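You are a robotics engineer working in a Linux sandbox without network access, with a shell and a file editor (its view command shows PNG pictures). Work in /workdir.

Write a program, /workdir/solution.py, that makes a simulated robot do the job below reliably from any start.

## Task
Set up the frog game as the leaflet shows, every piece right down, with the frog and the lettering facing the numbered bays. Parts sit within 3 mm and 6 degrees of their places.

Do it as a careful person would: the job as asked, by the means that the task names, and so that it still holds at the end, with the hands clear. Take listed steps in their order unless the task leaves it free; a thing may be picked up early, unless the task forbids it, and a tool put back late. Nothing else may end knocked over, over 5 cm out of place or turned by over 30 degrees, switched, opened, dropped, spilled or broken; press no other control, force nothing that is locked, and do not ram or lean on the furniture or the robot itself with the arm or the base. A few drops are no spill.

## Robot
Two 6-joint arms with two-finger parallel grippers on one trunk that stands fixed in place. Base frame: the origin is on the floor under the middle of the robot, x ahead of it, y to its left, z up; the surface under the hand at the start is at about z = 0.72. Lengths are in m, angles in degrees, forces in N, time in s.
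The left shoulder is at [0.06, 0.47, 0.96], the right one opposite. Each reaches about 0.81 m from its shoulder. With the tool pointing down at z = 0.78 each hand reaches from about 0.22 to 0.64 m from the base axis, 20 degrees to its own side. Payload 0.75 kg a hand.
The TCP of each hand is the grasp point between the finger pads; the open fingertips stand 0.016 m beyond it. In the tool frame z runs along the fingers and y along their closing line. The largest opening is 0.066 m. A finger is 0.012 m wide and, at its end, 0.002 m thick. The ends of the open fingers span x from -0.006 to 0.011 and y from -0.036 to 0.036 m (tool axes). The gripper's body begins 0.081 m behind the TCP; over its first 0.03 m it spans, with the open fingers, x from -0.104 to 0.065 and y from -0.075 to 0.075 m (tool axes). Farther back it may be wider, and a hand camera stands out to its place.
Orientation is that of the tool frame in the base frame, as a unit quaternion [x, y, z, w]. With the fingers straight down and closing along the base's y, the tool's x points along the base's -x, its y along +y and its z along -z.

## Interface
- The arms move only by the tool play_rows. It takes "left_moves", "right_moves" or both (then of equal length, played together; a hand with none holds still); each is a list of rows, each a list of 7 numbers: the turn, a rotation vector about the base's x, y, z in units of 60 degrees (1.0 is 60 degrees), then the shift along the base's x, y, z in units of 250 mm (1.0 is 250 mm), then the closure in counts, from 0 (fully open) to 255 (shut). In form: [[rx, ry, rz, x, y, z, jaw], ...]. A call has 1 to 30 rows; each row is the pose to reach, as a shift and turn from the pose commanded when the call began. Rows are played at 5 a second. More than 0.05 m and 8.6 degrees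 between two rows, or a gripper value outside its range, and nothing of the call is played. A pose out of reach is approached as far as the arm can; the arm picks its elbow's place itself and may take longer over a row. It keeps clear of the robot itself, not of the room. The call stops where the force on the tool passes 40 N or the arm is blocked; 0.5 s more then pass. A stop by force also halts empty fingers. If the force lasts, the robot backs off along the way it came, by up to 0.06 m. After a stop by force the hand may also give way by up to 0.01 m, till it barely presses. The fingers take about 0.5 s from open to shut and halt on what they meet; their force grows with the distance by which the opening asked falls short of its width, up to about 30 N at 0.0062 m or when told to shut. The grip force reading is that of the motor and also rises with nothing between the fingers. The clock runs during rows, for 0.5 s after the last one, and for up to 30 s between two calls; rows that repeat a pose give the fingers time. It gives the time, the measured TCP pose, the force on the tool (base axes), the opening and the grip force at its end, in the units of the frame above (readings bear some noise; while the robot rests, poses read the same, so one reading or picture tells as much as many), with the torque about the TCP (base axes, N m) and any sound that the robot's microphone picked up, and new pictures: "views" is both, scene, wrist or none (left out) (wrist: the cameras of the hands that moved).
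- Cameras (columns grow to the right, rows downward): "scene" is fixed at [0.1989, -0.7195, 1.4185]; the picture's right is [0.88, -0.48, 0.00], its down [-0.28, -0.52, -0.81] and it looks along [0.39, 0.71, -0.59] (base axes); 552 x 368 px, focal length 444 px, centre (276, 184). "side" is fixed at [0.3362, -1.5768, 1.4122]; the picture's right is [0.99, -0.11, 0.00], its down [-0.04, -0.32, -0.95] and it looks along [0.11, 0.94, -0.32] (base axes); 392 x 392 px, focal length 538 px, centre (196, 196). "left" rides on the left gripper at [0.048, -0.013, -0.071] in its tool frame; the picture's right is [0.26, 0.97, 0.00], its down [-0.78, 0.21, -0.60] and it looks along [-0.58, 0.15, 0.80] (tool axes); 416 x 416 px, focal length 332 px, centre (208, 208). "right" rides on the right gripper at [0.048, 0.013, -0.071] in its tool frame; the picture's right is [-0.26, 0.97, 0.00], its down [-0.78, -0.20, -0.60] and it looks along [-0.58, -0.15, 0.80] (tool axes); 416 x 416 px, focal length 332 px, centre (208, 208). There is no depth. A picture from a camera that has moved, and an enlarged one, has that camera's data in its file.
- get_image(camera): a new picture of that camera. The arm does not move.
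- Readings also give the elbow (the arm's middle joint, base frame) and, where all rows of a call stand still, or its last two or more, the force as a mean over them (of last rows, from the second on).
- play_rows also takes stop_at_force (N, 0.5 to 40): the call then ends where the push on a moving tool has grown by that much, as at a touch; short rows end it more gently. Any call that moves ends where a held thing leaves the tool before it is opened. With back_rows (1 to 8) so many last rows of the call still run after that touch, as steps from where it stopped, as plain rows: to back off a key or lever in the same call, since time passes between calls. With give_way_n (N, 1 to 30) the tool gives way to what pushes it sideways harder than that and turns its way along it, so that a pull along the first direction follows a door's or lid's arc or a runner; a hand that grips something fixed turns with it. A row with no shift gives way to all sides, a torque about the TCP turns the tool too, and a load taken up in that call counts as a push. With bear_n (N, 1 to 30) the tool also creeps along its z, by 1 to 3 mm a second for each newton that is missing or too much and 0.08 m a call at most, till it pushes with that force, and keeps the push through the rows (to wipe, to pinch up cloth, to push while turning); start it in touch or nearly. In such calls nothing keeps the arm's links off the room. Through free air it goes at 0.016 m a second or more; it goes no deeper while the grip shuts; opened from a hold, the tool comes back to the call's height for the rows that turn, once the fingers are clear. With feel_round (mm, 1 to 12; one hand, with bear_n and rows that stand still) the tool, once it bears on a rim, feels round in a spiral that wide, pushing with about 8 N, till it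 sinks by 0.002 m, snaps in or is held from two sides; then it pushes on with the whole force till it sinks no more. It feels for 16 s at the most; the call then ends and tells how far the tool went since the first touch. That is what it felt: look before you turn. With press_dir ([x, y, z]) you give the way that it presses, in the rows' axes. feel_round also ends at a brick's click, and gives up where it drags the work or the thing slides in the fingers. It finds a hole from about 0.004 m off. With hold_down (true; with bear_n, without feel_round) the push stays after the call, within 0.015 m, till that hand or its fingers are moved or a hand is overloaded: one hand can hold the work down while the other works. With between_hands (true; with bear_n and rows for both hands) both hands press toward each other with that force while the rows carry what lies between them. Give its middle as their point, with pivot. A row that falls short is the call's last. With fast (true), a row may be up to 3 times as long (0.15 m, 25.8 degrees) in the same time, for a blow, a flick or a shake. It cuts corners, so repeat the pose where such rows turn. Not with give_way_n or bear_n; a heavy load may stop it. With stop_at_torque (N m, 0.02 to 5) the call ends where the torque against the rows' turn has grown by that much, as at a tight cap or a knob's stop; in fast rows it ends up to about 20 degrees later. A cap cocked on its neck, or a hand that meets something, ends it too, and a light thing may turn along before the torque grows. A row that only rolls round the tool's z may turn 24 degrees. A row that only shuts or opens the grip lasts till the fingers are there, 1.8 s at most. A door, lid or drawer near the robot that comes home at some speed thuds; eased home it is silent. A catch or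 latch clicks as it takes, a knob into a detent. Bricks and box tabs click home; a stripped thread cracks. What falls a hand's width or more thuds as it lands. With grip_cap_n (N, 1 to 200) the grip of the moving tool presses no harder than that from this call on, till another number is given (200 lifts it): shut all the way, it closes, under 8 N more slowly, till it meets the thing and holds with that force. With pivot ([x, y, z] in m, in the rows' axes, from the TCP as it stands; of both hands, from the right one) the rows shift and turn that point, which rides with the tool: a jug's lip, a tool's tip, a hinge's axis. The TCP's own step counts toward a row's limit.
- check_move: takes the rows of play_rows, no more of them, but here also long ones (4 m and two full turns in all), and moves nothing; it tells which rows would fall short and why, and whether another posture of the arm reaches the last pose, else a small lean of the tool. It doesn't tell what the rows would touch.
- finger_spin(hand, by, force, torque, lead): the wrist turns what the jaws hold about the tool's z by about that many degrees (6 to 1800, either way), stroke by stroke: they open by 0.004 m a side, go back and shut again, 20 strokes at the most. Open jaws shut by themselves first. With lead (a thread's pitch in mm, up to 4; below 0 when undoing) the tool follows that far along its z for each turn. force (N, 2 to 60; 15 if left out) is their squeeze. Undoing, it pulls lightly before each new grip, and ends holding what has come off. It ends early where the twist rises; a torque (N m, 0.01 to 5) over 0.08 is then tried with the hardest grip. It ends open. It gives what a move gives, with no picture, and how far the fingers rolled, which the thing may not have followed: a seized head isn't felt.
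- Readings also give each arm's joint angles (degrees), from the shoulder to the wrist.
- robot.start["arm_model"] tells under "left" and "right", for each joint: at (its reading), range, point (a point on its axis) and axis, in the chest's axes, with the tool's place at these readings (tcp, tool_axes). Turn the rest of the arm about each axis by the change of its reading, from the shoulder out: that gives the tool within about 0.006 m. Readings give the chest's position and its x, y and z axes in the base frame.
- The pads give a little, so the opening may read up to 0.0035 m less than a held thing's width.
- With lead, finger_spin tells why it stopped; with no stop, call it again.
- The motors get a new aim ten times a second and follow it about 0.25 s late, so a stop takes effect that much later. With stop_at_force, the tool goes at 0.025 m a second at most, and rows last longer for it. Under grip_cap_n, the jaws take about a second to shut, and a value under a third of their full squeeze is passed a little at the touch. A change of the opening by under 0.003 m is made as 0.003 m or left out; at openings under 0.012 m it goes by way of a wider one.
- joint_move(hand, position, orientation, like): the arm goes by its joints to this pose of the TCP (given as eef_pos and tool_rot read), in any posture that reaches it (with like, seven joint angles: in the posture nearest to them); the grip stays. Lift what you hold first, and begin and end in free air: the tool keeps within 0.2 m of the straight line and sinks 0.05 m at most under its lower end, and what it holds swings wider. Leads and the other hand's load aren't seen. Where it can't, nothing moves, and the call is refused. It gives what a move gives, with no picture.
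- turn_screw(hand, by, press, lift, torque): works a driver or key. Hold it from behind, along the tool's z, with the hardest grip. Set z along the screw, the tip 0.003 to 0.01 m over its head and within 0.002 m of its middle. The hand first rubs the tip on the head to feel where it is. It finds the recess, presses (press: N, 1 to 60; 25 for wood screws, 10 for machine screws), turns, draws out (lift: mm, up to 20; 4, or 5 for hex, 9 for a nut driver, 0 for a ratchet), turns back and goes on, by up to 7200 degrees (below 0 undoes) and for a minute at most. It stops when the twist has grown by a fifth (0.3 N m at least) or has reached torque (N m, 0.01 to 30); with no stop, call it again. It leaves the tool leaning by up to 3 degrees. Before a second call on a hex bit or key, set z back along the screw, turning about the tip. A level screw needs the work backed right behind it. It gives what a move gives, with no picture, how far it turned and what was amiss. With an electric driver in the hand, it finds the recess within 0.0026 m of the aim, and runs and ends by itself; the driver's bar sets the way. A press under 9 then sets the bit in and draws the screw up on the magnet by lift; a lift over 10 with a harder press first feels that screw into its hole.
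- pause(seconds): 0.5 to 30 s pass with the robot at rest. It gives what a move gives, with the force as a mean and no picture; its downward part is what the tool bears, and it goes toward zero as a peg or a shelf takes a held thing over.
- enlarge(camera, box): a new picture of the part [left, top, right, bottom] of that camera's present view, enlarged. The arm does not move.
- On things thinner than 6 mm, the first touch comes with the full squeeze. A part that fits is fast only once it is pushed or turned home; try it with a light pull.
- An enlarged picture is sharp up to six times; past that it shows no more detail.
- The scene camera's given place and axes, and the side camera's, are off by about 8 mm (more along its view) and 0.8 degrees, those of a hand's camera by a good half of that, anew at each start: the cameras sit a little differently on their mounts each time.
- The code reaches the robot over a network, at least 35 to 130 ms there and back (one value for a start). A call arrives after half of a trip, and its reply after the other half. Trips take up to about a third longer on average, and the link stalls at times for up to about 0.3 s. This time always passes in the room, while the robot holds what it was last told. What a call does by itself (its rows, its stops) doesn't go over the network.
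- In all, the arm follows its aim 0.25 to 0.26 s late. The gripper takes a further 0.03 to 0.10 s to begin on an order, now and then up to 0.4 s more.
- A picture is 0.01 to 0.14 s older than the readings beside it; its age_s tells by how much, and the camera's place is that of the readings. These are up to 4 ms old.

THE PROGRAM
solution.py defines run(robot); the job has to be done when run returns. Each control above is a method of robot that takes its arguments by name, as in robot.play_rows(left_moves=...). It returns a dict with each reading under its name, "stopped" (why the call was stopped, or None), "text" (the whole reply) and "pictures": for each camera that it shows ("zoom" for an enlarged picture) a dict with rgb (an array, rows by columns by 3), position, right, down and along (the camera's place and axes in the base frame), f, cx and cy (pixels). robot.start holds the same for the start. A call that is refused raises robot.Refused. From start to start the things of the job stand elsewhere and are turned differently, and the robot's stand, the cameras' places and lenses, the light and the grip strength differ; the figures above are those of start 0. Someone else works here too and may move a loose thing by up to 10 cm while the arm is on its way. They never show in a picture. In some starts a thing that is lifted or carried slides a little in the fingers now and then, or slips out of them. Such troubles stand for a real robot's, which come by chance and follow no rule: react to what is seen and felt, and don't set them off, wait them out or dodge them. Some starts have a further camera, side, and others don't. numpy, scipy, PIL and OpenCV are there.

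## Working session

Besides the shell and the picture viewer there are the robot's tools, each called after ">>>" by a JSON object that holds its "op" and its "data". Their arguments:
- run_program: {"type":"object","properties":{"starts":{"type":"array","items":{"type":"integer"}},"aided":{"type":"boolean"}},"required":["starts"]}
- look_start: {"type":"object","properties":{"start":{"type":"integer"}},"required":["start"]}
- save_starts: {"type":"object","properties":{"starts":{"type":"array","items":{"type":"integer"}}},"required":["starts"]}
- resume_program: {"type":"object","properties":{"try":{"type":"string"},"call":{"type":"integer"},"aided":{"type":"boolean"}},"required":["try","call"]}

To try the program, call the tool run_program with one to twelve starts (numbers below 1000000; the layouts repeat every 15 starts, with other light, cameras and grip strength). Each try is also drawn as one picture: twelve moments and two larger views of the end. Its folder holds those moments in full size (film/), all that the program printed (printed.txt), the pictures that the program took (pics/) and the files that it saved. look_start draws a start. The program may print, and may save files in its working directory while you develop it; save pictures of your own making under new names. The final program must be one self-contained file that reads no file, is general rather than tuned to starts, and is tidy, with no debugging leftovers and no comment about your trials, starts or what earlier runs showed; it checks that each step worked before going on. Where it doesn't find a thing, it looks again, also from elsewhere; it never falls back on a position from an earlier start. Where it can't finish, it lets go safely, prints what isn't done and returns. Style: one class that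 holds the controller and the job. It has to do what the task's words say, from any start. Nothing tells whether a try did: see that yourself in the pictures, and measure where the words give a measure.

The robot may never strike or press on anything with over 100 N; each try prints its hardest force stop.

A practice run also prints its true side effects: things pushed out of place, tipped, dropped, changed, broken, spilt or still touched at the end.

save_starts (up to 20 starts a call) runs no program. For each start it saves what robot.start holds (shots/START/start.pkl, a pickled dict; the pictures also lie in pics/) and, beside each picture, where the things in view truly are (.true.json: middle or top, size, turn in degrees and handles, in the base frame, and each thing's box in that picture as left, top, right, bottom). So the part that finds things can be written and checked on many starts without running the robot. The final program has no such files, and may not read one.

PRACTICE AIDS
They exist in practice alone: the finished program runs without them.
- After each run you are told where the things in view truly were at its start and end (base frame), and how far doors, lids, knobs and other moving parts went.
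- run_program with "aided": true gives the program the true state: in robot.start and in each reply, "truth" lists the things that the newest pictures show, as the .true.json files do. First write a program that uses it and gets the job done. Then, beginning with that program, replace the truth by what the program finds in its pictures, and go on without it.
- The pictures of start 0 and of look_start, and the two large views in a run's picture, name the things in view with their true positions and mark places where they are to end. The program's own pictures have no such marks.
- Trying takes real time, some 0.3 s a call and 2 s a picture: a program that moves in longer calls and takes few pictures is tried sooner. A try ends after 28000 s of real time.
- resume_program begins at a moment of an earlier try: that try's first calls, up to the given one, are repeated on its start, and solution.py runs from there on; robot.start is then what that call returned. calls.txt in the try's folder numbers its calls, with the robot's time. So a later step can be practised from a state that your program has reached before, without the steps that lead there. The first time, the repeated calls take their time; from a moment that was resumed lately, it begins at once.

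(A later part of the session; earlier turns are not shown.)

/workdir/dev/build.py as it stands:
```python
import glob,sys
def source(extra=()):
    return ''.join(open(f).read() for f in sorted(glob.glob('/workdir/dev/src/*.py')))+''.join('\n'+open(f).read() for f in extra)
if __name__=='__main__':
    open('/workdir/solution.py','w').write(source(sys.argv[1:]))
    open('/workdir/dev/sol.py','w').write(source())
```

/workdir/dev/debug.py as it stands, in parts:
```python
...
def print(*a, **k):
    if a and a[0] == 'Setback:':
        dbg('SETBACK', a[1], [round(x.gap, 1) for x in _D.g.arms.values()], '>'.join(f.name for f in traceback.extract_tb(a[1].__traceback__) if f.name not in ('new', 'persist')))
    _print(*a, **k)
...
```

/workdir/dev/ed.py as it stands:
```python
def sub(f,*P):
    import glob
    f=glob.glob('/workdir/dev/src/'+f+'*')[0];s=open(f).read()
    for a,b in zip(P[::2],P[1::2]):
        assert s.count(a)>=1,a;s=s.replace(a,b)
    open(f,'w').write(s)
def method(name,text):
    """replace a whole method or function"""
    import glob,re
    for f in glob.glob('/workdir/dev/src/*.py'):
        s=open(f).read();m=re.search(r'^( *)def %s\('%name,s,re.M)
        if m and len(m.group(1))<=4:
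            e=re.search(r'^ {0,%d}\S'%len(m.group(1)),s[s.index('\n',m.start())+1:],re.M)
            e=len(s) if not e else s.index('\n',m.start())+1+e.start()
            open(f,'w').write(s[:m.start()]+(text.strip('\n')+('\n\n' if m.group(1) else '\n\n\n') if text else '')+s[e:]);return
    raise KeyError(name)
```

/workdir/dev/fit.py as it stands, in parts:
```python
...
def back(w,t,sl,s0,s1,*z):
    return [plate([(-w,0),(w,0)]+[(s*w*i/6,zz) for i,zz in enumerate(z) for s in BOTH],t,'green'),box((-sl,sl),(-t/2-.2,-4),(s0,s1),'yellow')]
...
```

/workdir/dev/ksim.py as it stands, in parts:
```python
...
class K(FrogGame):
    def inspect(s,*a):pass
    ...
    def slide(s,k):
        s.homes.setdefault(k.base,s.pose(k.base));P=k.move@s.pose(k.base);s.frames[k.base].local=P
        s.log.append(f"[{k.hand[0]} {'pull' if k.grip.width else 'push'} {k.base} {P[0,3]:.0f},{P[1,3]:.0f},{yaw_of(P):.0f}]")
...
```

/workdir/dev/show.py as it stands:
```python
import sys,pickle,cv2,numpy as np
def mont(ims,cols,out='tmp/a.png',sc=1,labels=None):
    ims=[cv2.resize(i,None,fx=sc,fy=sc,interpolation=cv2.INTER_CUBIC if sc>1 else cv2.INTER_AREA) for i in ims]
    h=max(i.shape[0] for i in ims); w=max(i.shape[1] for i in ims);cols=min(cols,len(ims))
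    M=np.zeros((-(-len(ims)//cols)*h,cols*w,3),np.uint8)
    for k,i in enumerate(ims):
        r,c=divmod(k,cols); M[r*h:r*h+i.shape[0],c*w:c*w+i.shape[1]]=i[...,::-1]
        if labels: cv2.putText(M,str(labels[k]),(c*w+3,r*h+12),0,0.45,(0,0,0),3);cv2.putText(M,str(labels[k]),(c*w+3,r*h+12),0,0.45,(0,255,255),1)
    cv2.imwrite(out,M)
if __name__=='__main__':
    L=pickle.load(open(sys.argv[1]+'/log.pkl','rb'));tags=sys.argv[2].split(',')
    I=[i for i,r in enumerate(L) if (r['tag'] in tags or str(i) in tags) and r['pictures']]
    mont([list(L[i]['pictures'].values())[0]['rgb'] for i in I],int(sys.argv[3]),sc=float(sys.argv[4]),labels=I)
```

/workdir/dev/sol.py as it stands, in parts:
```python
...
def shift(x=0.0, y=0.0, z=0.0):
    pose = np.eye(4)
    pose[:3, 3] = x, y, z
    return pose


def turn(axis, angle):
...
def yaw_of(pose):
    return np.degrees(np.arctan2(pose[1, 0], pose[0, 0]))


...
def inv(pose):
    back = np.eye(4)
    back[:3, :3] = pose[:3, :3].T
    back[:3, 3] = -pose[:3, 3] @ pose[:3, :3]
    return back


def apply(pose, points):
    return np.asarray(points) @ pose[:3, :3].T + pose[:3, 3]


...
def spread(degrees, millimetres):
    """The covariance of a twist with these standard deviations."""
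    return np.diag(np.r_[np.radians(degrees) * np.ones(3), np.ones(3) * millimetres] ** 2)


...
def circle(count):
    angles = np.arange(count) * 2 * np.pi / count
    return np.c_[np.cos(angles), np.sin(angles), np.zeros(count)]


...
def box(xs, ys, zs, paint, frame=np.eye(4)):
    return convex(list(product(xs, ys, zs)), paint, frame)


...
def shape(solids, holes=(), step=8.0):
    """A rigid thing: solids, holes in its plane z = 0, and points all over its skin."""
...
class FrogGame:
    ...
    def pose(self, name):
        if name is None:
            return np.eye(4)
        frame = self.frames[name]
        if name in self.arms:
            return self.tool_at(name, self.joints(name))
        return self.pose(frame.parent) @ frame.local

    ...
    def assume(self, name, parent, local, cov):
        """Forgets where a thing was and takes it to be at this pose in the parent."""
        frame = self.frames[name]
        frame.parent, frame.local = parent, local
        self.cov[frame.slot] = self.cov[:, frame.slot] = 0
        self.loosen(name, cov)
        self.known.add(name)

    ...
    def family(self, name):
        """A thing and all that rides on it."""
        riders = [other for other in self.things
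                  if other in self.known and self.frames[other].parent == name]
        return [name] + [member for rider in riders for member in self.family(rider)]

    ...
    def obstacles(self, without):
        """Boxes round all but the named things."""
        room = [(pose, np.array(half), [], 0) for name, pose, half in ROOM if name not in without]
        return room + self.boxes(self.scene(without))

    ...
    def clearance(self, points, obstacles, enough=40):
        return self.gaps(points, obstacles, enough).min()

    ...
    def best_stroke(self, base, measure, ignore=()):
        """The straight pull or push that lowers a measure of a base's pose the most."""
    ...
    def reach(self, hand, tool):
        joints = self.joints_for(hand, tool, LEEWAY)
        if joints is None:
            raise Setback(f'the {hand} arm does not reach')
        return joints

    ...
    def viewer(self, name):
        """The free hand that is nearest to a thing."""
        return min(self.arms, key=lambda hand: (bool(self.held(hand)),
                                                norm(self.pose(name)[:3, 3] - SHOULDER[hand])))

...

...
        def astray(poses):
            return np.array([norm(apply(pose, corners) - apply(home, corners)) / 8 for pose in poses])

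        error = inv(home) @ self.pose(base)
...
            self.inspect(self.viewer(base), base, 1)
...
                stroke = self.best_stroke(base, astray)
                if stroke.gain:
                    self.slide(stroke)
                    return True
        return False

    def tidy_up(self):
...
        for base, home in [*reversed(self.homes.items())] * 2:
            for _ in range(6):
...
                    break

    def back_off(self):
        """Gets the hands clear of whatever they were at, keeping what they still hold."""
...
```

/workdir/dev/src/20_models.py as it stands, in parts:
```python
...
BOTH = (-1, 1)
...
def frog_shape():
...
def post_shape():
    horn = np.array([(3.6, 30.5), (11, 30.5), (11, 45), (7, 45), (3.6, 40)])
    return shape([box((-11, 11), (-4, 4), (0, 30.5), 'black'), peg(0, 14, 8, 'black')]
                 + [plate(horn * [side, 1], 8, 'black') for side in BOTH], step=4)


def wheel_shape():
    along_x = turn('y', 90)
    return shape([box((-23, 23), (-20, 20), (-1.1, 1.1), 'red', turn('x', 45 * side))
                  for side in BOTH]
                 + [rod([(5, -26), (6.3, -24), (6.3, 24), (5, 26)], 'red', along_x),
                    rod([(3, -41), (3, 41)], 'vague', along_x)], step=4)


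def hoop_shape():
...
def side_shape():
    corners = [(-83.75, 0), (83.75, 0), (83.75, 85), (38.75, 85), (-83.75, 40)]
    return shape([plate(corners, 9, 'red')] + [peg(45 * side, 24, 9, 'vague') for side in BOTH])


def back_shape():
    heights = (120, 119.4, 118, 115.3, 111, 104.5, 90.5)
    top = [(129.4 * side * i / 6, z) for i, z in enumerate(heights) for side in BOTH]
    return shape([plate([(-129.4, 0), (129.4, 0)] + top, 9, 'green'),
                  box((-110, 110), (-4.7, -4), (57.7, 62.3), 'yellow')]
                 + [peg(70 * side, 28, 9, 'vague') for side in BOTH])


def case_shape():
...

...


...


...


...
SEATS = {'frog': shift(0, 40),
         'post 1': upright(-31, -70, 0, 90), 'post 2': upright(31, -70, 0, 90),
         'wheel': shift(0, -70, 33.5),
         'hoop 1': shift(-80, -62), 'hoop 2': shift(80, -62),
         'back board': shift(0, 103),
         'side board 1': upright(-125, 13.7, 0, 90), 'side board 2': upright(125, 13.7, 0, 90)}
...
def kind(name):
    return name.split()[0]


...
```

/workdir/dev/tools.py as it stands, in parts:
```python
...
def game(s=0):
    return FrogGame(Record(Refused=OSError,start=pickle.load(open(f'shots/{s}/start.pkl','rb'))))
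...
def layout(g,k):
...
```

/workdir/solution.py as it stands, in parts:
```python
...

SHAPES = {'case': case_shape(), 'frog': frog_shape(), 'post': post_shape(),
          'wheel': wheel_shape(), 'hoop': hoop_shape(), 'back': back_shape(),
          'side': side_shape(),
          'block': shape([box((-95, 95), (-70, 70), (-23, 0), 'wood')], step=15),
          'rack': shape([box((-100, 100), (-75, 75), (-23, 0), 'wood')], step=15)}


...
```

View /workdir/tmp/a.png

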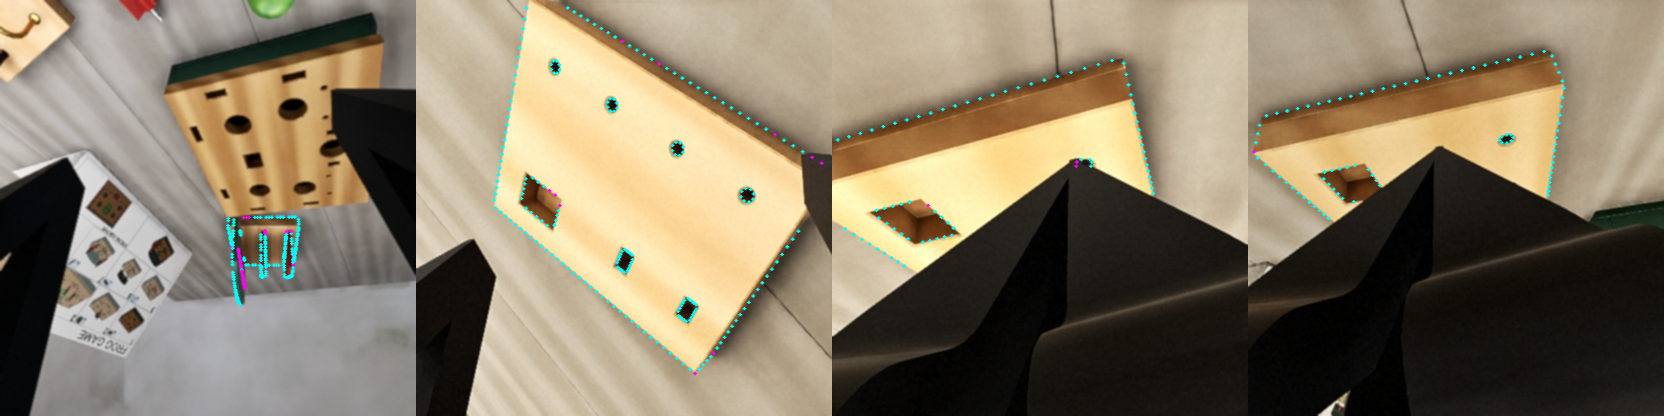

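```bash
cd /workdir; cat > tmp/e.py <<'EOF'
import sys;sys.path.insert(0,'dev')
from ed import *
sub('20','''SHAPES = {'case': case_shape(), 'frog': frog_shape(), 'post': post_shape(),
          'wheel': wheel_shape(), 'hoop': hoop_shape(), 'back': back_shape(),
          'side': side_shape(),
          'block': shape([box((-95, 95), (-70, 70), (-23, 0), 'wood')], step=15),
          'rack': shape([box((-100, 100), (-75, 75), (-23, 0), 'wood')], step=15)}
''','''def block_shape():
    holes = [(55, 40, 16.4, 12.4), (-70, 35, 4.4, 7.4), (-20, 35, 4.4, 7.4)]
    holes += [(x, -45, 3.4) for x in (-67, -23, 23, 67)]
    return shape([box((-95, 95), (-70, 70), (-23, 0), 'wood')], holes, 15)


def rack_shape():
    pairs = [(70, 55, 14.4), (45, 0, 12.4), (45, -55, 12.4)]
    holes = [(x * side, y, half, 4.9) for x, y, half in pairs for side in BOTH]
    return shape([box((-100, 100), (-75, 75), (-23, 0), 'wood')], holes, 15)


SHAPES = {'case': case_shape(), 'block': block_shape(), 'rack': rack_shape(),
          'frog': frog_shape(), 'post': post_shape(), 'wheel': wheel_shape(),
          'hoop': hoop_shape(), 'back': back_shape(), 'side': side_shape()}
''')
method('tidy_up','''
    def put_back(self, base, home):
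        """Slides a base one stroke nearer to where it stood; tells whether it did."""
        def astray(poses):
            return np.array([norm(apply(pose, corners) - apply(home, corners)) / 8 for pose in poses])

        error = inv(home) @ self.pose(base)
        turned = abs(yaw_of(error)) > 18
        if turned or norm(error[:2, 3]) > 30:
            self.inspect(self.viewer(base), base, 1)
            # Far corners make a turn worth a shift, which the next stroke takes back.
            for corners in [circle(4) * 110, circle(4) * 260][:1 + turned]:
                stroke = self.best_stroke(base, astray)
                if stroke.gain:
                    self.slide(stroke)
                    return True
        return False

    def tidy_up(self):
        """Puts back what was pulled into reach."""
        for base, home in [*reversed(self.homes.items())] * 2:
            for _ in range(6):
                if not self.put_back(base, home):
                    break
''')
EOF
python3 tmp/e.py; cat > tmp/t.py <<'EOF'
import sys;sys.path.insert(0,'dev')
from tools import *
from multiprocessing import Pool
sys.argv=sys.argv[:1]
from ksim import K
def one(i):
    rng=np.random.default_rng(i);g=game();g.__class__=K;g.log=[];layout(g,i%15)
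    for p in SEATS:g.assume(p,'case',SEATS[p],spread(0,0));g.done.add(p)
    H=g.homes['case']=g.pose('case')
    for _ in range(200):
        g.frames['case'].local=shift(*rng.normal(size=2)*15)@H@turn('z',rng.choice([-1,1])*rng.uniform(22,38))
        if g.clearance(np.vstack([apply(g.pose(n),SHAPES[kind(n)].skin) for n in g.family('case')]),g.obstacles([*g.family('case'),'table','left','right']))>5:break
    e0=inv(H)@g.pose('case');g.tidy_up();e=inv(H)@g.pose('case')
    return (i%15,round(yaw_of(e0)),len(g.log),round(norm(e[:2,3])),round(yaw_of(e)))
if __name__=='__main__':print(Pool(2).map(one,range(30),1))
EOF
OMP_NUM_THREADS=1 python3 tmp/t.py
```

```text
[(0, -22, 2, 8, -5), (1, -37, 12, 31, -33), (2, -23, 3, 27, -7), (3, -28, 2, 13, -16), (4, 23, 2, 8, 3), (5, -27, 2, 15, -15), (6, 28, 3, 10, 15), (7, 26, 2, 18, 15), (8, 26, 2, 8, 15), (9, -34, 0, 13, -34), (10, 24, 2, 6, 15), (11, 22, 12, 22, 19), (12, -25, 2, 7, -14), (13, -26, 3, 3, -5), (14, 34, 4, 5, 12), (0, -24, 2, 13, -12), (1, 28, 2, 12, 15), (2, -22, 2, 19, -8), (3, -22, 2, 22, -11), (4, 32, 2, 9, 5), (5, 30, 3, 7, 4), (6, -23, 1, 10, -15), (7, -28, 3, 6, -8), (8, 29, 2, 17, 18), (9, -32, 2, 9, -18), (10, -28, 2, 6, -5), (11, -30, 2, 9, -15), (12, 27, 2, 14, 13), (13, 23, 1, 14, 18), (14, -26, 3, 7, -1)]
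```

```bash
cd /workdir && ls && wc -l dev/src/*.py && cat dev/src/80_job.py
```

```text
dev
keep
mont.py
pics
runs
shots
solution.py
start0
tmp
   251 dev/src/10_geom.py
   361 dev/src/20_models.py
    88 dev/src/25_paint.py
   167 dev/src/30_filter.py
   109 dev/src/40_track.py
   307 dev/src/45_look.py
   285 dev/src/50_plan.py
   198 dev/src/60_move.py
   291 dev/src/70_handle.py
   233 dev/src/80_job.py
  2290 total
    # ---------------------------------------------------------------------- the job

    def viewer(self, name):
        """The free hand that is nearest to a thing."""
        return min(self.arms, key=lambda hand: (bool(self.held(hand)),
                                                norm(self.pose(name)[:3, 3] - SHOULDER[hand])))

    def withdraw(self):
        for hand in sorted(self.arms, key=lambda hand: not self.route(hand, REST, 30)):
            self.travel(hand, REST, False)

    def survey(self):
        """Finds everything, and calibrates both arms on the holes in the case's deck."""
        self.withdraw()
        self.seek(['case'])
        for hand in ('right', 'left'):
            self.inspect(hand, 'case', 5)
            self.travel(hand, REST, False)
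        others = ['block', 'rack', 'frog', 'wheel']
        self.seek(others)
        for name in others:
            self.inspect(self.viewer(name), name, 1)
        if self.overhang(self.pose('frog')[:3, 3], 'block') < 0:
            self.attach('frog', 'block')
        # Of two like parts, the one with the farther seat goes in first.
        self.order.sort(key=lambda name: (list(GRASPS).index(kind(name)), -norm(
            (self.pose('case') @ SEATS[name])[:3, 3] - SHOULDER[self.viewer(name)])))

    def pending(self):
        return [name for name in self.order if name not in self.done]

    def bring_nearer(self, name, least, span=SPAN):
        """Slides the case or the part's holder where that gains enough; tells whether it did."""
        batch = [part for part in self.pending() if ('board' in part) == ('board' in name)]
        strokes = [self.best_stroke('case', self.remoteness('case', batch, span))]
        holder = self.root(name)
        if holder in ('rack', 'block'):
            riders = [part for part in batch if self.root(part) == holder]
            strokes.append(self.best_stroke(holder, self.remoteness(holder, riders, span)))
        stroke = max(strokes, key=lambda stroke: stroke.gain)
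        if stroke.gain > least:
            self.slide(stroke)
        return stroke.gain > least

    def make_room(self, name):
        """Slides away a base that keeps the hand from a part, or the case from its best place, if any."""
        needs = {}
        if self.pick_options(name):
            measure = self.remoteness('case', [name])
            wanted = {holder: self.best_stroke('case', measure, self.family(holder)) for holder in ('block', 'rack')}
            holder = max(wanted, key=lambda holder: wanted[holder].gain)
            if wanted[holder].gain:
                needs[holder] = apply(wanted[holder].move @ self.pose('case'), SHAPES['case'].skin)
        else:
            for base in BASES:
                for _, hand, grip in self.pick_options(name, self.family(base))[:base != self.root(name)]:
                    skin = self.arm_points(hand, self.reach(hand, self.pose(name) @ grip.tool), grip.opening)
                    needs[base] = skin[self.gaps(skin, self.obstacles([name, 'table', *self.arms]), 14) < 14]
        for base, points in needs.items():
            def in_the_way(poses):
                gaps = [box_distance(apply(inv(pose), points)[:, :2], SHAPES[base].half[:2]) for pose in poses]
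                return norm(np.maximum(30 - np.array(gaps), 0), 4, axis=1) / 5

            stroke = self.best_stroke(base, in_the_way)
            if stroke.gain:
                self.slide(stroke)
                return True
        return False

    def put_down(self, name, way):
        if way.cost == np.inf:
            raise Setback(f'there is no place for the {name}')
        if way.base:
            self.seat(way.hand, name, way.base, way.seat)
        else:
            self.stand(way.hand, name, way.seat)

    def fetch(self, name):
        """Takes a part, or else does something that makes it easier to take or to seat."""
        self.inspect(self.viewer(name), self.root(name), 1)
        if self.is_loose(name) and self.root(name) != name:
            self.inspect(self.viewer(name), name, 1)
        options = self.pick_options(name)
        direct = self.best_transfer(name, options, 'case', SEATS[name])
        if options and direct.cost == np.inf and 'board' in name and self.is_loose(name):
            _, hand, grip = min(options, key=lambda option: option[0] + 5 * option[2].rough)
            return self.take(hand, name, grip)
        if direct.cost > AWKWARD and self.bring_nearer(name, 9):
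            return
        if options and direct.cost > max(AWKWARD, options[0][0] + 3):
            stopover = self.best_stopover(name, options)
            if stopover.gain > 3 and (stopover.later < AWKWARD or direct.cost == np.inf):
                self.take(stopover.hand, name, stopover.grip)
                return self.put_down(name, stopover)
        if direct.cost < np.inf:
            return self.take(direct.hand, name, direct.grip)
        if self.bring_nearer(name, 2) or self.make_room(name):
            return
        if self.is_loose(name):
            self.nudge(name)
            self.take_stock()
        elif not any(self.bring_nearer(name, 2, SPAN - less) for less in (60, 120)):
            raise Setback(f'no grasp takes the {name} to its seat')

    def advance(self, name):
        """Does the next thing that brings a part nearer to its seat."""
        hand = self.frames[name].parent
        if hand not in self.arms:
            return self.fetch(name)
        options = self.pick_options(name)
        way = self.best_transfer(name, options, 'case', SEATS[name])
        self.tries += 1
        if way.cost == np.inf or self.tries % 6 > 3:
            stopover = self.best_stopover(name, options)
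            if stopover.cost == np.inf and 'board' in name:
                return self.hand_over(hand, name, self.best_handover(hand, name))
            return self.put_down(name, stopover)
        self.seat(hand, name, 'case', way.seat)
        self.done.add(name)

    def set_up(self):
        while self.pending() and self.moves[self.pending()[0]] < 24:
            self.moves[self.pending()[0]] += 1
            self.advance(self.pending()[0])
        if not self.pending():
            self.persist(self.tidy_up, 4)
            self.back_off()
            self.review()

    def review(self):
        """Looks the game over from both sides; what has left its seat is to be done again."""
        points = np.vstack([self.landmarks(name)[:5] for name in SEATS])
        sightings = {name: [] for name in SEATS}
        for hand in self.arms:
            self.travel(OTHER[hand], REST, False)
            if self.face(hand, points, (340, 480), (40, 70), ignore=SEATS):
                view = self.picture(hand)
                for name in SEATS if self.observe(view, hand, 'case') else ():
                    sightings[name].append(self.observe(view, hand, name) or self.observe(
                        self.picture(hand, self.landmarks(name)), hand, name))
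        for name in SEATS:
            if sightings[name] == [False, False]:
                self.lose(name)
            elif (self.frames[name].local - SEATS[name])[2, 3] > 2.5:
                self.done.remove(name)
        if self.pending():
            raise Setback('out of place: ' + ', '.join(self.pending()))

    def put_back(self, base, home):
        """Slides a base one stroke nearer to where it stood; tells whether it did."""
        def astray(poses):
            return np.array([norm(apply(pose, corners) - apply(home, corners)) / 8 for pose in poses])

        error = inv(home) @ self.pose(base)
        turned = abs(yaw_of(error)) > 18
        if turned or norm(error[:2, 3]) > 30:
            self.inspect(self.viewer(base), base, 1)
            # Far corners make a turn worth a shift, which the next stroke takes back.
            for corners in [circle(4) * 110, circle(4) * 260][:1 + turned]:
                stroke = self.best_stroke(base, astray)
                if stroke.gain:
                    self.slide(stroke)
                    return True
        return False

    def tidy_up(self):
        """Puts back what was pulled into reach."""
        for base, home in [*reversed(self.homes.items())] * 2:
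            for _ in range(6):
                if not self.put_back(base, home):
                    break

    def back_off(self):
        """Gets the hands clear of whatever they were at, keeping what they still hold."""
        for hand, arm in self.arms.items():
            name = self.held(hand)
            if name:
                self.relax(hand)
                if arm.gap < arm.grip.width / 4:
                    self.lose(name)
            if arm.engaged and self.held(hand):
                arm.engaged = False
                self.glide(hand, shift(z=LIFT - PEG) @ self.pose(hand), 15)
            elif arm.engaged:
                self.let_go(hand)

    def take_stock(self):
        """Looks anew at the things still needed, and seeks those that are gone."""
        laden = any(self.held(hand) for hand in self.arms)
        for name in dict.fromkeys(['case', *([] if laden else map(self.root, self.pending()))]):
            if name not in self.known:
                self.seek([name])
                self.inspect(self.viewer(name), name, 3)
            self.inspect(self.viewer(name), self.root(name), 1)

    def persist(self, step, tries, *recovery):
        """Repeats a step till it runs through, recovering in between; tells whether it did."""
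        for attempt in range(tries):
            try:
                for action in (self.back_off, *(recovery if attempt else ()), step):
                    action()
                return True
            except (Setback, self.robot.Refused) as trouble:
                print('Setback:', trouble)
        return False

    def put_aside(self):
        for name in filter(None, map(self.held, self.arms)):
            self.put_down(name, self.best_stopover(name, self.pick_options(name)))

    def clear_hands(self):
        """Lowers what is still held on to whatever lies below, lets go and withdraws."""
        for hand in filter(self.held, self.arms):
            name = self.held(hand)
            obstacles = self.obstacles([hand, name])
            skin = np.vstack([self.arm_points(hand, self.joints(hand)), self.landmarks(name)])
            drop = next(drop for drop in range(0, 900, 3) if self.clearance(skin - [0, 0, drop], obstacles) < 5)
            self.glide(hand, shift(z=-drop) @ self.pose(hand))
            self.attach(name, None)
            self.let_go(hand)
        self.withdraw()

    def run(self):
        if self.persist(self.survey, 4):
            self.persist(self.set_up, 14, self.take_stock)
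        if self.pending() and self.persist(self.put_aside, 3):
            self.persist(self.tidy_up, 4)
        self.persist(self.clear_hands, 4)
        print('Not done: ' + ', '.join(self.pending()) if self.pending() else 'The game is set up.')


def run(robot):
    FrogGame(robot).run()
```

```bash
cd /workdir && cat dev/src/10_geom.py dev/src/25_paint.py dev/src/30_filter.py
```

```text
"""Sets up the frog game with two soft arms, guided by their hand cameras.

One Kalman filter holds the arms' calibration and the pose of every thing. It is fed by
fitting the things' outlines to pictures; while one hand works, the other one watches.
Lengths are in millimetres and angles in degrees, but a twist is (radians, millimetres).
"""
from collections import Counter
from itertools import islice, product
from types import SimpleNamespace as Record

import cv2
import numpy as np
from numpy.linalg import norm
from scipy.ndimage import binary_dilation, grey_closing, white_tophat
from scipy.spatial import ConvexHull
from scipy.spatial.transform import Rotation

# Raised where a step does not go as planned; the job then looks again and starts it anew.
Setback = RuntimeError


# ---------------------------------------------------------------------------- poses

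def shift(x=0.0, y=0.0, z=0.0):
    pose = np.eye(4)
    pose[:3, 3] = x, y, z
    return pose


def turn(axis, angle):
    i, j = {'x': (1, 2), 'y': (2, 0), 'z': (0, 1)}[axis]
    pose = np.eye(4)
    pose[i, i] = pose[j, j] = np.cos(np.radians(angle))
    pose[j, i] = np.sin(np.radians(angle))
    pose[i, j] = -pose[j, i]
    return pose


def upright(x, y, z, yaw=0.0):
    return shift(x, y, z) @ turn('z', yaw)


def yaw_of(pose):
    return np.degrees(np.arctan2(pose[1, 0], pose[0, 0]))


def wrap(angle):
    return (angle + 180) % 360 - 180


def inv(pose):
    back = np.eye(4)
    back[:3, :3] = pose[:3, :3].T
    back[:3, 3] = -pose[:3, 3] @ pose[:3, :3]
    return back


def apply(pose, points):
    return np.asarray(points) @ pose[:3, :3].T + pose[:3, 3]


def unit(vectors):
    return vectors / (norm(vectors, axis=-1, keepdims=True) + 1e-12)


def exp(twist):
    pose = shift(*twist[3:])
    pose[:3, :3] = Rotation.from_rotvec(twist[:3]).as_matrix()
    return pose


def log(pose):
    return np.r_[Rotation.from_matrix(pose[:3, :3]).as_rotvec(), pose[:3, 3]]


def adjoint(pose):
    """Takes a twist in the pose's own frame to the frame in which the pose is given."""
    matrix = np.zeros((6, 6))
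    matrix[:3, :3] = matrix[3:, 3:] = pose[:3, :3]
    matrix[3:, :3] = np.cross(pose[:3, 3], pose[:3, :3].T).T
    return matrix


def spread(degrees, millimetres):
    """The covariance of a twist with these standard deviations."""
    return np.diag(np.r_[np.radians(degrees) * np.ones(3), np.ones(3) * millimetres] ** 2)


def eased(count):
    """Shares of a way, up to 1, that begin and end gently."""
    steps = np.minimum(np.minimum(np.arange(count) + 1, count - np.arange(count)), 4)
    return steps.cumsum() / steps.sum()


def circle(count):
    angles = np.arange(count) * 2 * np.pi / count
    return np.c_[np.cos(angles), np.sin(angles), np.zeros(count)]


# --------------------------------------------------------------------------- solids

def convex(points, paint, frame=np.eye(4)):
    """The convex hull of points given in a frame, whose axes also align its bounding box.

    Its bevels are the large faces that cut across that box."""
    points = np.asarray(points, float)
    low, high = points.min(0), points.max(0)
    hull = ConvexHull(apply(frame, points))
    normals = hull.equations[:, :3]
    edges = [(*np.delete(hull.simplices[a], k), a, b)
             for a, others in enumerate(hull.neighbors) for k, b in enumerate(others)
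             if a < b and normals[a] @ normals[b] < 0.99999]
    frame = frame @ shift(*(low + high) / 2)
    areas = norm(np.cross(*np.diff(hull.points[hull.simplices.T], axis=0)), axis=1) / 2
    large = np.unique((hull.equations[areas > 500] @ frame).round(4), axis=0)
    return Record(paint=paint, frame=frame, half=(high - low) / 2, hull=hull, edges=np.array(edges),
                  round=False, planes=np.unique(hull.equations.round(6), axis=0),
                  bevels=[plane for plane in large if np.abs(plane[:3]).max() < 0.99])


def box(xs, ys, zs, paint, frame=np.eye(4)):
    return convex(list(product(xs, ys, zs)), paint, frame)


def plate(corners, thickness, paint):
    return convex([(x, y * thickness, z) for x, z in corners for y in (-0.5, 0.5)], paint)


def rod(rings, paint, frame):
    """A turned solid along the frame's z, from (radius, z) pairs."""
    return convex(np.vstack([circle(16) * r + [0, 0, z] for r, z in rings]), paint, frame)


def egg(centre, radii, pitch, paint):
    rings = [circle(12) * np.cos(a) + [0, 0, np.sin(a)] for a in np.radians(range(-88, 89, 22))]
    solid = convex(np.vstack(rings) * radii, paint, shift(*centre) @ turn('x', pitch))
    solid.round = True
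    return solid


def shape(solids, holes=(), step=8.0):
    """A rigid thing: solids, holes in its plane z = 0, and points all over its skin."""
    points = []
    for solid in solids:
        for a, b, c in solid.hull.points[solid.hull.simplices]:
            n = int(max(norm(a - b), norm(b - c), norm(c - a)) / step) + 1
            i, j = np.triu_indices(n + 1)
            points.append(a + np.outer(i / n, b - a) + np.outer(1 - j / n, c - a))
    points = np.vstack([solid.hull.points for solid in solids] + points)
    low, high = points.min(0), points.max(0)
    keep = np.unique(np.floor(points / step), axis=0, return_index=True)[1]
    return Record(solids=solids, holes=holes, skin=points[keep], paint=solids[0].paint,
                  centre=(low + high) / 2, half=(high - low) / 2)


def box_distance(points, half):
    """Signed distance from a box about the origin."""
    beyond = np.abs(points) - half
    return norm(np.maximum(beyond, 0), axis=-1) + np.minimum(beyond.max(-1), 0)


def hit(solid, eyes, rays):
    """How far each ray runs before it enters the solid."""
    if solid.round:
        start = apply(inv(solid.frame), eyes) / solid.half
        way = rays @ solid.frame[:3, :3] / solid.half
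        a, b = (way * way).sum(1), (way * start).sum(1)
        root = b * b - a * ((start * start).sum(1) - 1)
        return np.where((root > 0) & (b < 0), (-b - np.sqrt(np.abs(root))) / a, np.inf)
    slope = rays @ solid.planes[:, :3].T + 1e-12
    reach = -(eyes @ solid.planes[:, :3].T + solid.planes[:, 3]) / slope
    enter = np.where(slope < 0, reach, -np.inf).max(1)
    leave = np.where(slope > 0, reach, np.inf).min(1)
    return np.where((enter < leave) & (enter > 0), enter, np.inf)


def cast(scene, eyes, targets):
    """Distance, owner and paint of what the rays towards the targets meet first."""
    eyes = np.broadcast_to(eyes, targets.shape)
    rays = unit(targets - eyes)
    depth = np.full(len(rays), np.inf)
    owner, paint = np.full((2, len(rays)), '', object)

    def passing(start, way, centre, radius):
        offset = centre - start
        along = np.maximum((offset * way).sum(1), 0)
        return np.flatnonzero((offset * offset).sum(1) - along ** 2 < radius ** 2)

    for name, pose, form in scene:
        near = passing(eyes, rays, apply(pose, form.centre), norm(form.half))
        start, way = apply(inv(pose), eyes[near]), rays[near] @ pose[:3, :3]
        for solid in form.solids if len(near) else ():
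            some = passing(start, way, solid.frame[:3, 3], norm(solid.half))
            if len(some):
                reach = hit(solid, start[some], way[some])
                first = reach < depth[near[some]]
                index = near[some[first]]
                depth[index], owner[index], paint[index] = reach[first], name, solid.paint
        mine = owner[near] == name
        spots = start[mine] + way[mine] * depth[near[mine], None]
        for x, y, *size in form.holes:
            offsets = spots - [x, y, 0]
            beyond = norm(offsets, axis=1) - size if len(size) == 1 else box_distance(offsets, [*size, 0])
            paint[near[mine][beyond < CHAMFER]] = 'hole'
    return depth, owner, paint


def silhouette(solid, eye, step):
    """Points along a solid's outline as seen from the eye, and the outward normals there."""
    if solid.round:
        seen_from = apply(inv(solid.frame), eye) / solid.half
        across = np.linalg.svd(seen_from[None])[2][[1, 2, 0]]
        far = seen_from @ seen_from
        ring = circle(int(2 * np.pi * solid.half.mean() / step) + 3) @ across
        ring = ring * np.sqrt(abs(1 - 1 / far)) + seen_from / far
        return (apply(solid.frame, ring * solid.half),
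                unit(ring / solid.half) @ solid.frame[:3, :3].T)
    heights = solid.hull.equations @ np.r_[eye, 1]
    edges = solid.edges[heights[solid.edges[:, 2:]].prod(1) < 0]
    start, end = solid.hull.points[edges[:, 0]], solid.hull.points[edges[:, 1]]
    lengths = norm(end - start, axis=1)
    marks = np.arange(step / 2, lengths.sum() - 1e-6, step)
    index = np.searchsorted(lengths.cumsum(), marks)
    way = unit(end - start)[index]
    points = end[index] - way * (lengths.cumsum()[index] - marks)[:, None]
    normals = unit(np.cross(way, points - eye))
    outward = np.sign((normals * (points - solid.hull.points.mean(0))).sum(1))
    # At a grazing angle, a flat face mirrors its surroundings and does not show its paint.
    faces = edges[index, 2:]
    sharp = solid.hull.equations[faces, :3].prod(1).sum(1) < 0.5
    plain = ~sharp | (heights[faces].max(1) / norm(points - eye, axis=1) > GRAZING.get(solid.paint, 0))
    return points[plain], (normals * outward[:, None])[plain]


def rim(hole, eye, step):
    """The same for the dark inside of a chamfered hole, round or square."""
    if len(hole) == 3:
        flat = circle(max(8, int(2 * np.pi * hole[2] / step)))
        points = flat * hole[2]
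    else:
        flat = np.repeat(circle(4), 5, axis=0)
        along = np.tile(np.linspace(-0.65, 0.65, 5), 4)[:, None]
        points = (flat + flat[:, [1, 0, 2]] * along) * [*hole[2:], 0]
    points = points + [*hole[:2], 0]
    view = eye - points
    chamfer_hidden = (view * flat).sum(1) > view[:, 2]
    points = points + CHAMFER * np.where(chamfer_hidden[:, None], flat, [0, 0, -1])
    normals = unit(np.cross(np.cross([0, 0, 1], flat), view))
    return points, normals * np.sign((normals * flat).sum(1))[:, None]


# ------------------------------------------------------------------------- pictures

# Paints that a picture does not tell apart from the one named.
ALIKE = {'black': ('black', 'green', 'hole'), 'green': ('green', 'black', 'frog', 'hole'),
         'frog': ('frog', 'green'), 'red': ('red',), 'brass': ('brass', 'yellow'),
         'yellow': ('yellow', 'brass', 'wood'), 'wood': ('wood', 'brass', 'yellow')}


# Pixels between the rays that tell what a picture should show.
COARSE = 4


def ramp(values, low, high):
    return np.clip((values - low) / (high - low), 0, 1)


def paint_maps(rgb):
    """For each paint, how much every pixel looks like it, from 0 to about 1."""
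    logs = np.log(cv2.GaussianBlur(rgb, (0, 0), 0.6) + 12)
    red, green, blue = logs.transpose(2, 0, 1)
    light, colour = logs.max(2), np.ptp(logs, axis=2)
    ground = np.percentile(np.r_[5.2, np.maximum(light[colour < 0.25], 5.2)], 60)
    warm = ramp(red - green, -0.15, -0.03) * ramp(red - green, 0.95, 0.7)
    return {'red': ramp(red - green, 0.35, 0.85) * ramp(green - blue, 0.7, 0.35),
            'frog': ramp(green - red, -0.05, 0.25) * ramp(green - blue, 0.1, 0.5),
            'green': np.maximum(ramp(green - red, 0, 0.35) * ramp(green - blue, 0.9, 0.5),
                                0.6 * ramp(light, 4.4, 3.6)),
            'black': 1.3 * ramp(ground - light, 0, 1.7) * ramp(colour, 1.2, 0.45),
            'brass': grey_closing(ramp(green - blue, 0.3, 1.1) * ramp(red - green, -0.2, -0.03), 5),
            'yellow': ramp(green - blue, 0.15, 0.5) * warm,
            'wood': ramp((green - blue) * (1 + ramp(light, 5.48, 5.58)), 0.08, 0.38)
            * warm * ramp(light, 3.6, 4.4),
            'hole': 1.8 * ramp(light, 5.45, 3.2)}


def view_of(picture):
    rgb = picture['rgb'].astype(np.float32)
    return Record(rgb=cv2.GaussianBlur(rgb, (0, 0), 0.7), paints=paint_maps(rgb), blurred={},
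                  f=picture['f'], centre=np.array([picture['cx'], picture['cy']]) - 0.5,
                  size=np.array(rgb.shape[1::-1]))


def project(view, points):
    return points[..., :2] / np.maximum(points[..., 2:], 1) * view.f + view.centre


def sample(image, pixels):
    return cv2.remap(image, pixels.astype(np.float32), None, cv2.INTER_LINEAR,
                     borderMode=cv2.BORDER_REPLICATE)


def contrast(view, outline, poses, blur):
    """For each pose before the camera, how well the paints end at the outline."""
    rotations = poses[:, :3, :3].transpose(0, 2, 1)
    points = outline.points @ rotations + poses[:, None, :3, 3]
    aside = outline.normals @ rotations * (points[..., 2:] * (1.2 * blur + 0.5) / view.f)
    inner, outer = project(view, points - aside), project(view, points + aside)
    shown = ((inner > 0) & (inner < view.size)).all(2)
    total = np.zeros(len(poses))
    for paint in set(outline.paints):
        if (paint, blur) not in view.blurred:
            view.blurred[paint, blur] = cv2.GaussianBlur(view.paints[paint], (0, 0), blur)
        image, mine = view.blurred[paint, blur], outline.paints == paint
        steps = sample(image, inner[:, mine]) - sample(image, outer[:, mine])
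        total += (np.clip(steps, -0.1, 0.4) * shown[:, mine]).sum(1)
    return total / len(outline.paints)


def find_edges(view, pixels, normals, paints, reach):
    """How far along each normal its paint ends, in pixels; NaN where it does not."""
    steps = np.arange(-np.ceil(reach) - 3, np.ceil(reach) + 3.1, 0.5)
    lines = pixels[:, None] + normals[:, None] * steps[:, None]
    colours = sample(view.rgb, lines)
    painted = np.zeros(lines.shape[:2])
    for paint in set(paints):
        painted[paints == paint] = sample(view.paints[paint], lines[paints == paint])
    slope = norm(colours[:, 6:-4] - colours[:, 4:-6], axis=2)
    before, peak, after = slope[:, :-2], slope[:, 1:-1], slope[:, 2:]
    drop = painted[:, 1:-11] - painted[:, 11:-1]
    steps = steps[6:-6]
    merit = ((peak >= before) & (peak > after) & (peak > 5) & (drop > 0.2)) * (
        np.minimum(drop, 0.6) * peak ** 0.3 * np.exp(-0.7 * (steps / reach) ** 2))
    best = np.arange(len(merit)), merit.argmax(1)
    curve = np.minimum(before[best] - 2 * peak[best] + after[best], -1e-6)
    found = steps[best[1]] + 0.25 * (before[best] - after[best]) / curve
    return np.where(merit[best] > 0, found, np.nan)


class FrogGame:
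    """The controller and the job."""

    def __init__(self, robot):
        self.robot = robot
        self.random = np.random.default_rng(0)
        self.cov = np.zeros((0, 0))
        self.frames = {}
        self.arms = {}
        for hand in OTHER:
            self.add_arm(hand, robot.start)
        self.things = [*BASES, *SEATS]
        self.order = list(SEATS)
        self.known = set()
        self.done = set()
        self.homes = {}
        self.lost = {}
        self.facing = 1
        self.failures = Counter()
        self.moves = Counter()
        self.tries = 0
        for name in self.things:
            self.add_frame(name, None, np.eye(4), spread(0, 0))

    # ------------------------------------------------------------------- the filter

    def add_state(self, cov):
        slot = slice(len(self.cov), len(self.cov) + 6)
        self.cov = np.pad(self.cov, (0, 6))
        self.cov[slot, slot] = cov
        return slot

    def add_frame(self, name, parent, local, cov):
        self.frames[name] = Record(parent=parent, local=local, slot=self.add_state(cov))

    def add_arm(self, hand, start):
        read = read_joints(hand, start)
        slot = self.add_state(np.diag([1.2, 0.8, 0.8, 2.5, 2.5, 2.5]) ** 2)
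        self.arms[hand] = Record(read=read, offsets=np.zeros(6), slot=slot, command=read,
                                 heading=np.ones(6), learnt=np.zeros((2, 6)), in_step=False,
                                 gap=OPEN, jaw=0, grip=None, engaged=False, force=np.zeros(3))
        picture = start['pictures'][hand]
        camera = shift(*np.array(picture['position']) * 1000 - SHOULDER[hand])
        axes = np.c_[picture['right'], picture['down'], picture['along']]
        camera[:3, :3] = Rotation.from_matrix(axes).as_matrix()
        self.arms[hand].lens = view_of(picture)
        self.add_frame(hand + ' base', None, shift(*SHOULDER[hand]), spread(0.45, 3))
        self.add_frame(hand, hand + ' base', np.eye(4), spread(0.12, 0.5))
        self.add_frame(hand + ' camera', hand, inv(links(hand, read)[-1]) @ camera, spread(0.4, 3.5))

    def pose(self, name):
        if name is None:
            return np.eye(4)
        frame = self.frames[name]
        if name in self.arms:
            return self.tool_at(name, self.joints(name))
        return self.pose(frame.parent) @ frame.local

    def joints(self, hand):
        return self.arms[hand].read + self.arms[hand].offsets

    def tool_at(self, hand, joints):
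        return self.pose(hand + ' base') @ links(hand, joints)[-1] @ self.frames[hand].local

    def joints_for(self, hand, tool, leeway=0):
        return solve(hand, inv(self.pose(hand + ' base')) @ tool @ inv(self.frames[hand].local), leeway)

    def sensitivity(self, name):
        """How a frame moves, as a twist in the base frame, with the filter's state."""
        matrix = np.zeros((6, len(self.cov)))
        while name is not None:
            matrix[:, self.frames[name].slot] = adjoint(self.pose(name))
            if name in self.arms:
                matrix[:, self.arms[name].slot] = joint_twists(name, self.joints(name), self.pose(name + ' base'))
            name = self.frames[name].parent
        return matrix

    def relative(self, name, other):
        """The same, in the frame's own axes and as seen from another frame."""
        return adjoint(inv(self.pose(name))) @ (self.sensitivity(name) - self.sensitivity(other))

    def correct(self, matrix, information, pull):
        """The Kalman update for a measurement of matrix @ state, in information form."""
        cross = self.cov @ matrix.T
        gain = cross @ np.linalg.inv(np.eye(6) + information @ matrix @ cross)
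        change = gain @ pull
        self.cov = self.cov - gain @ information @ cross.T
        # A large correction is only as good as its linearisation.
        self.cov = (self.cov + self.cov.T) / 2 + np.diag((0.06 * change) ** 2)
        for frame in self.frames.values():
            frame.local = frame.local @ exp(change[frame.slot])
        for arm in self.arms.values():
            arm.offsets = arm.offsets + change[arm.slot]

    def loosen(self, name, cov):
        slot = self.frames[name].slot
        self.cov[slot, slot] += cov

    def assume(self, name, parent, local, cov):
        """Forgets where a thing was and takes it to be at this pose in the parent."""
        frame = self.frames[name]
        frame.parent, frame.local = parent, local
        self.cov[frame.slot] = self.cov[:, frame.slot] = 0
        self.loosen(name, cov)
        self.known.add(name)

    def attach(self, name, parent):
        """Lets a thing ride with another frame from now on."""
        frame = self.frames[name]
        step = np.eye(len(self.cov))
        step[frame.slot] = self.relative(name, parent)
        self.cov = step @ self.cov @ step.T
        frame.local, frame.parent = inv(self.pose(parent)) @ self.pose(name), parent

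    def lose(self, name):
        self.attach(name, None)
        self.lost.setdefault(name, self.pose(name)[:3, 3])
        self.known.discard(name)
        self.done.discard(name)

    def take_readings(self, reply):
        for hand, arm in self.arms.items():
            read = read_joints(hand, reply)
            moved = norm(read - arm.read)
            arm.read, arm.gap = read, reply[hand + '_finger_gap'] * 1000
            arm.force = np.array(reply[hand + '_ft_force'])
            if moved > 0.2:
                # What the calibration does not explain fades as the posture changes.
                frame, kept = self.frames[hand], 0.9 * np.exp(-moved / 20)
                frame.local = exp(log(frame.local) * kept)
                self.cov[frame.slot] *= kept
                self.cov[:, frame.slot] *= kept
                self.loosen(hand, spread(0.12, 0.5) * (1 - kept ** 2))
        return reply

    def family(self, name):
        """A thing and all that rides on it."""
        riders = [other for other in self.things
                  if other in self.known and self.frames[other].parent == name]
        return [name] + [member for rider in riders for member in self.family(rider)]

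    def weight(self, name):
        return sum(WEIGHT.get(kind(member), 0) for member in self.family(name))

    def held(self, hand):
        return next(iter(self.family(hand)[1:]), None)

    def root(self, name):
        """The free-standing or held thing on which this one rides."""
        parent = self.frames[name].parent
        return self.root(parent) if parent in self.things else name

    def arm_parts(self, hand, joints, gap):
        frames = [self.pose(hand + ' base') @ frame for frame in links(hand, joints)]
        parts = [(frames[1] @ turn('y', ELBOW_SET), LIMB), (frames[2], LIMB), (frames[-1], PALM)]
        parts += [(frames[-1] @ turn('z', side) @ shift(y=gap / 2), FINGER) for side in (0, 180)]
        return [(hand, pose, form) for pose, form in parts]

    def scene(self, without=()):
        """Name, pose and shape of all that is known to be there, the arms included."""
        scene = [(name, self.pose(name), SHAPES[kind(name)])
                 for name in self.things if name in self.known]
        scene.append(('stand', np.eye(4), STAND))
        for hand, arm in self.arms.items():
            scene += self.arm_parts(hand, self.joints(hand), arm.gap)
        return [item for item in scene if item[0] not in without]
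```

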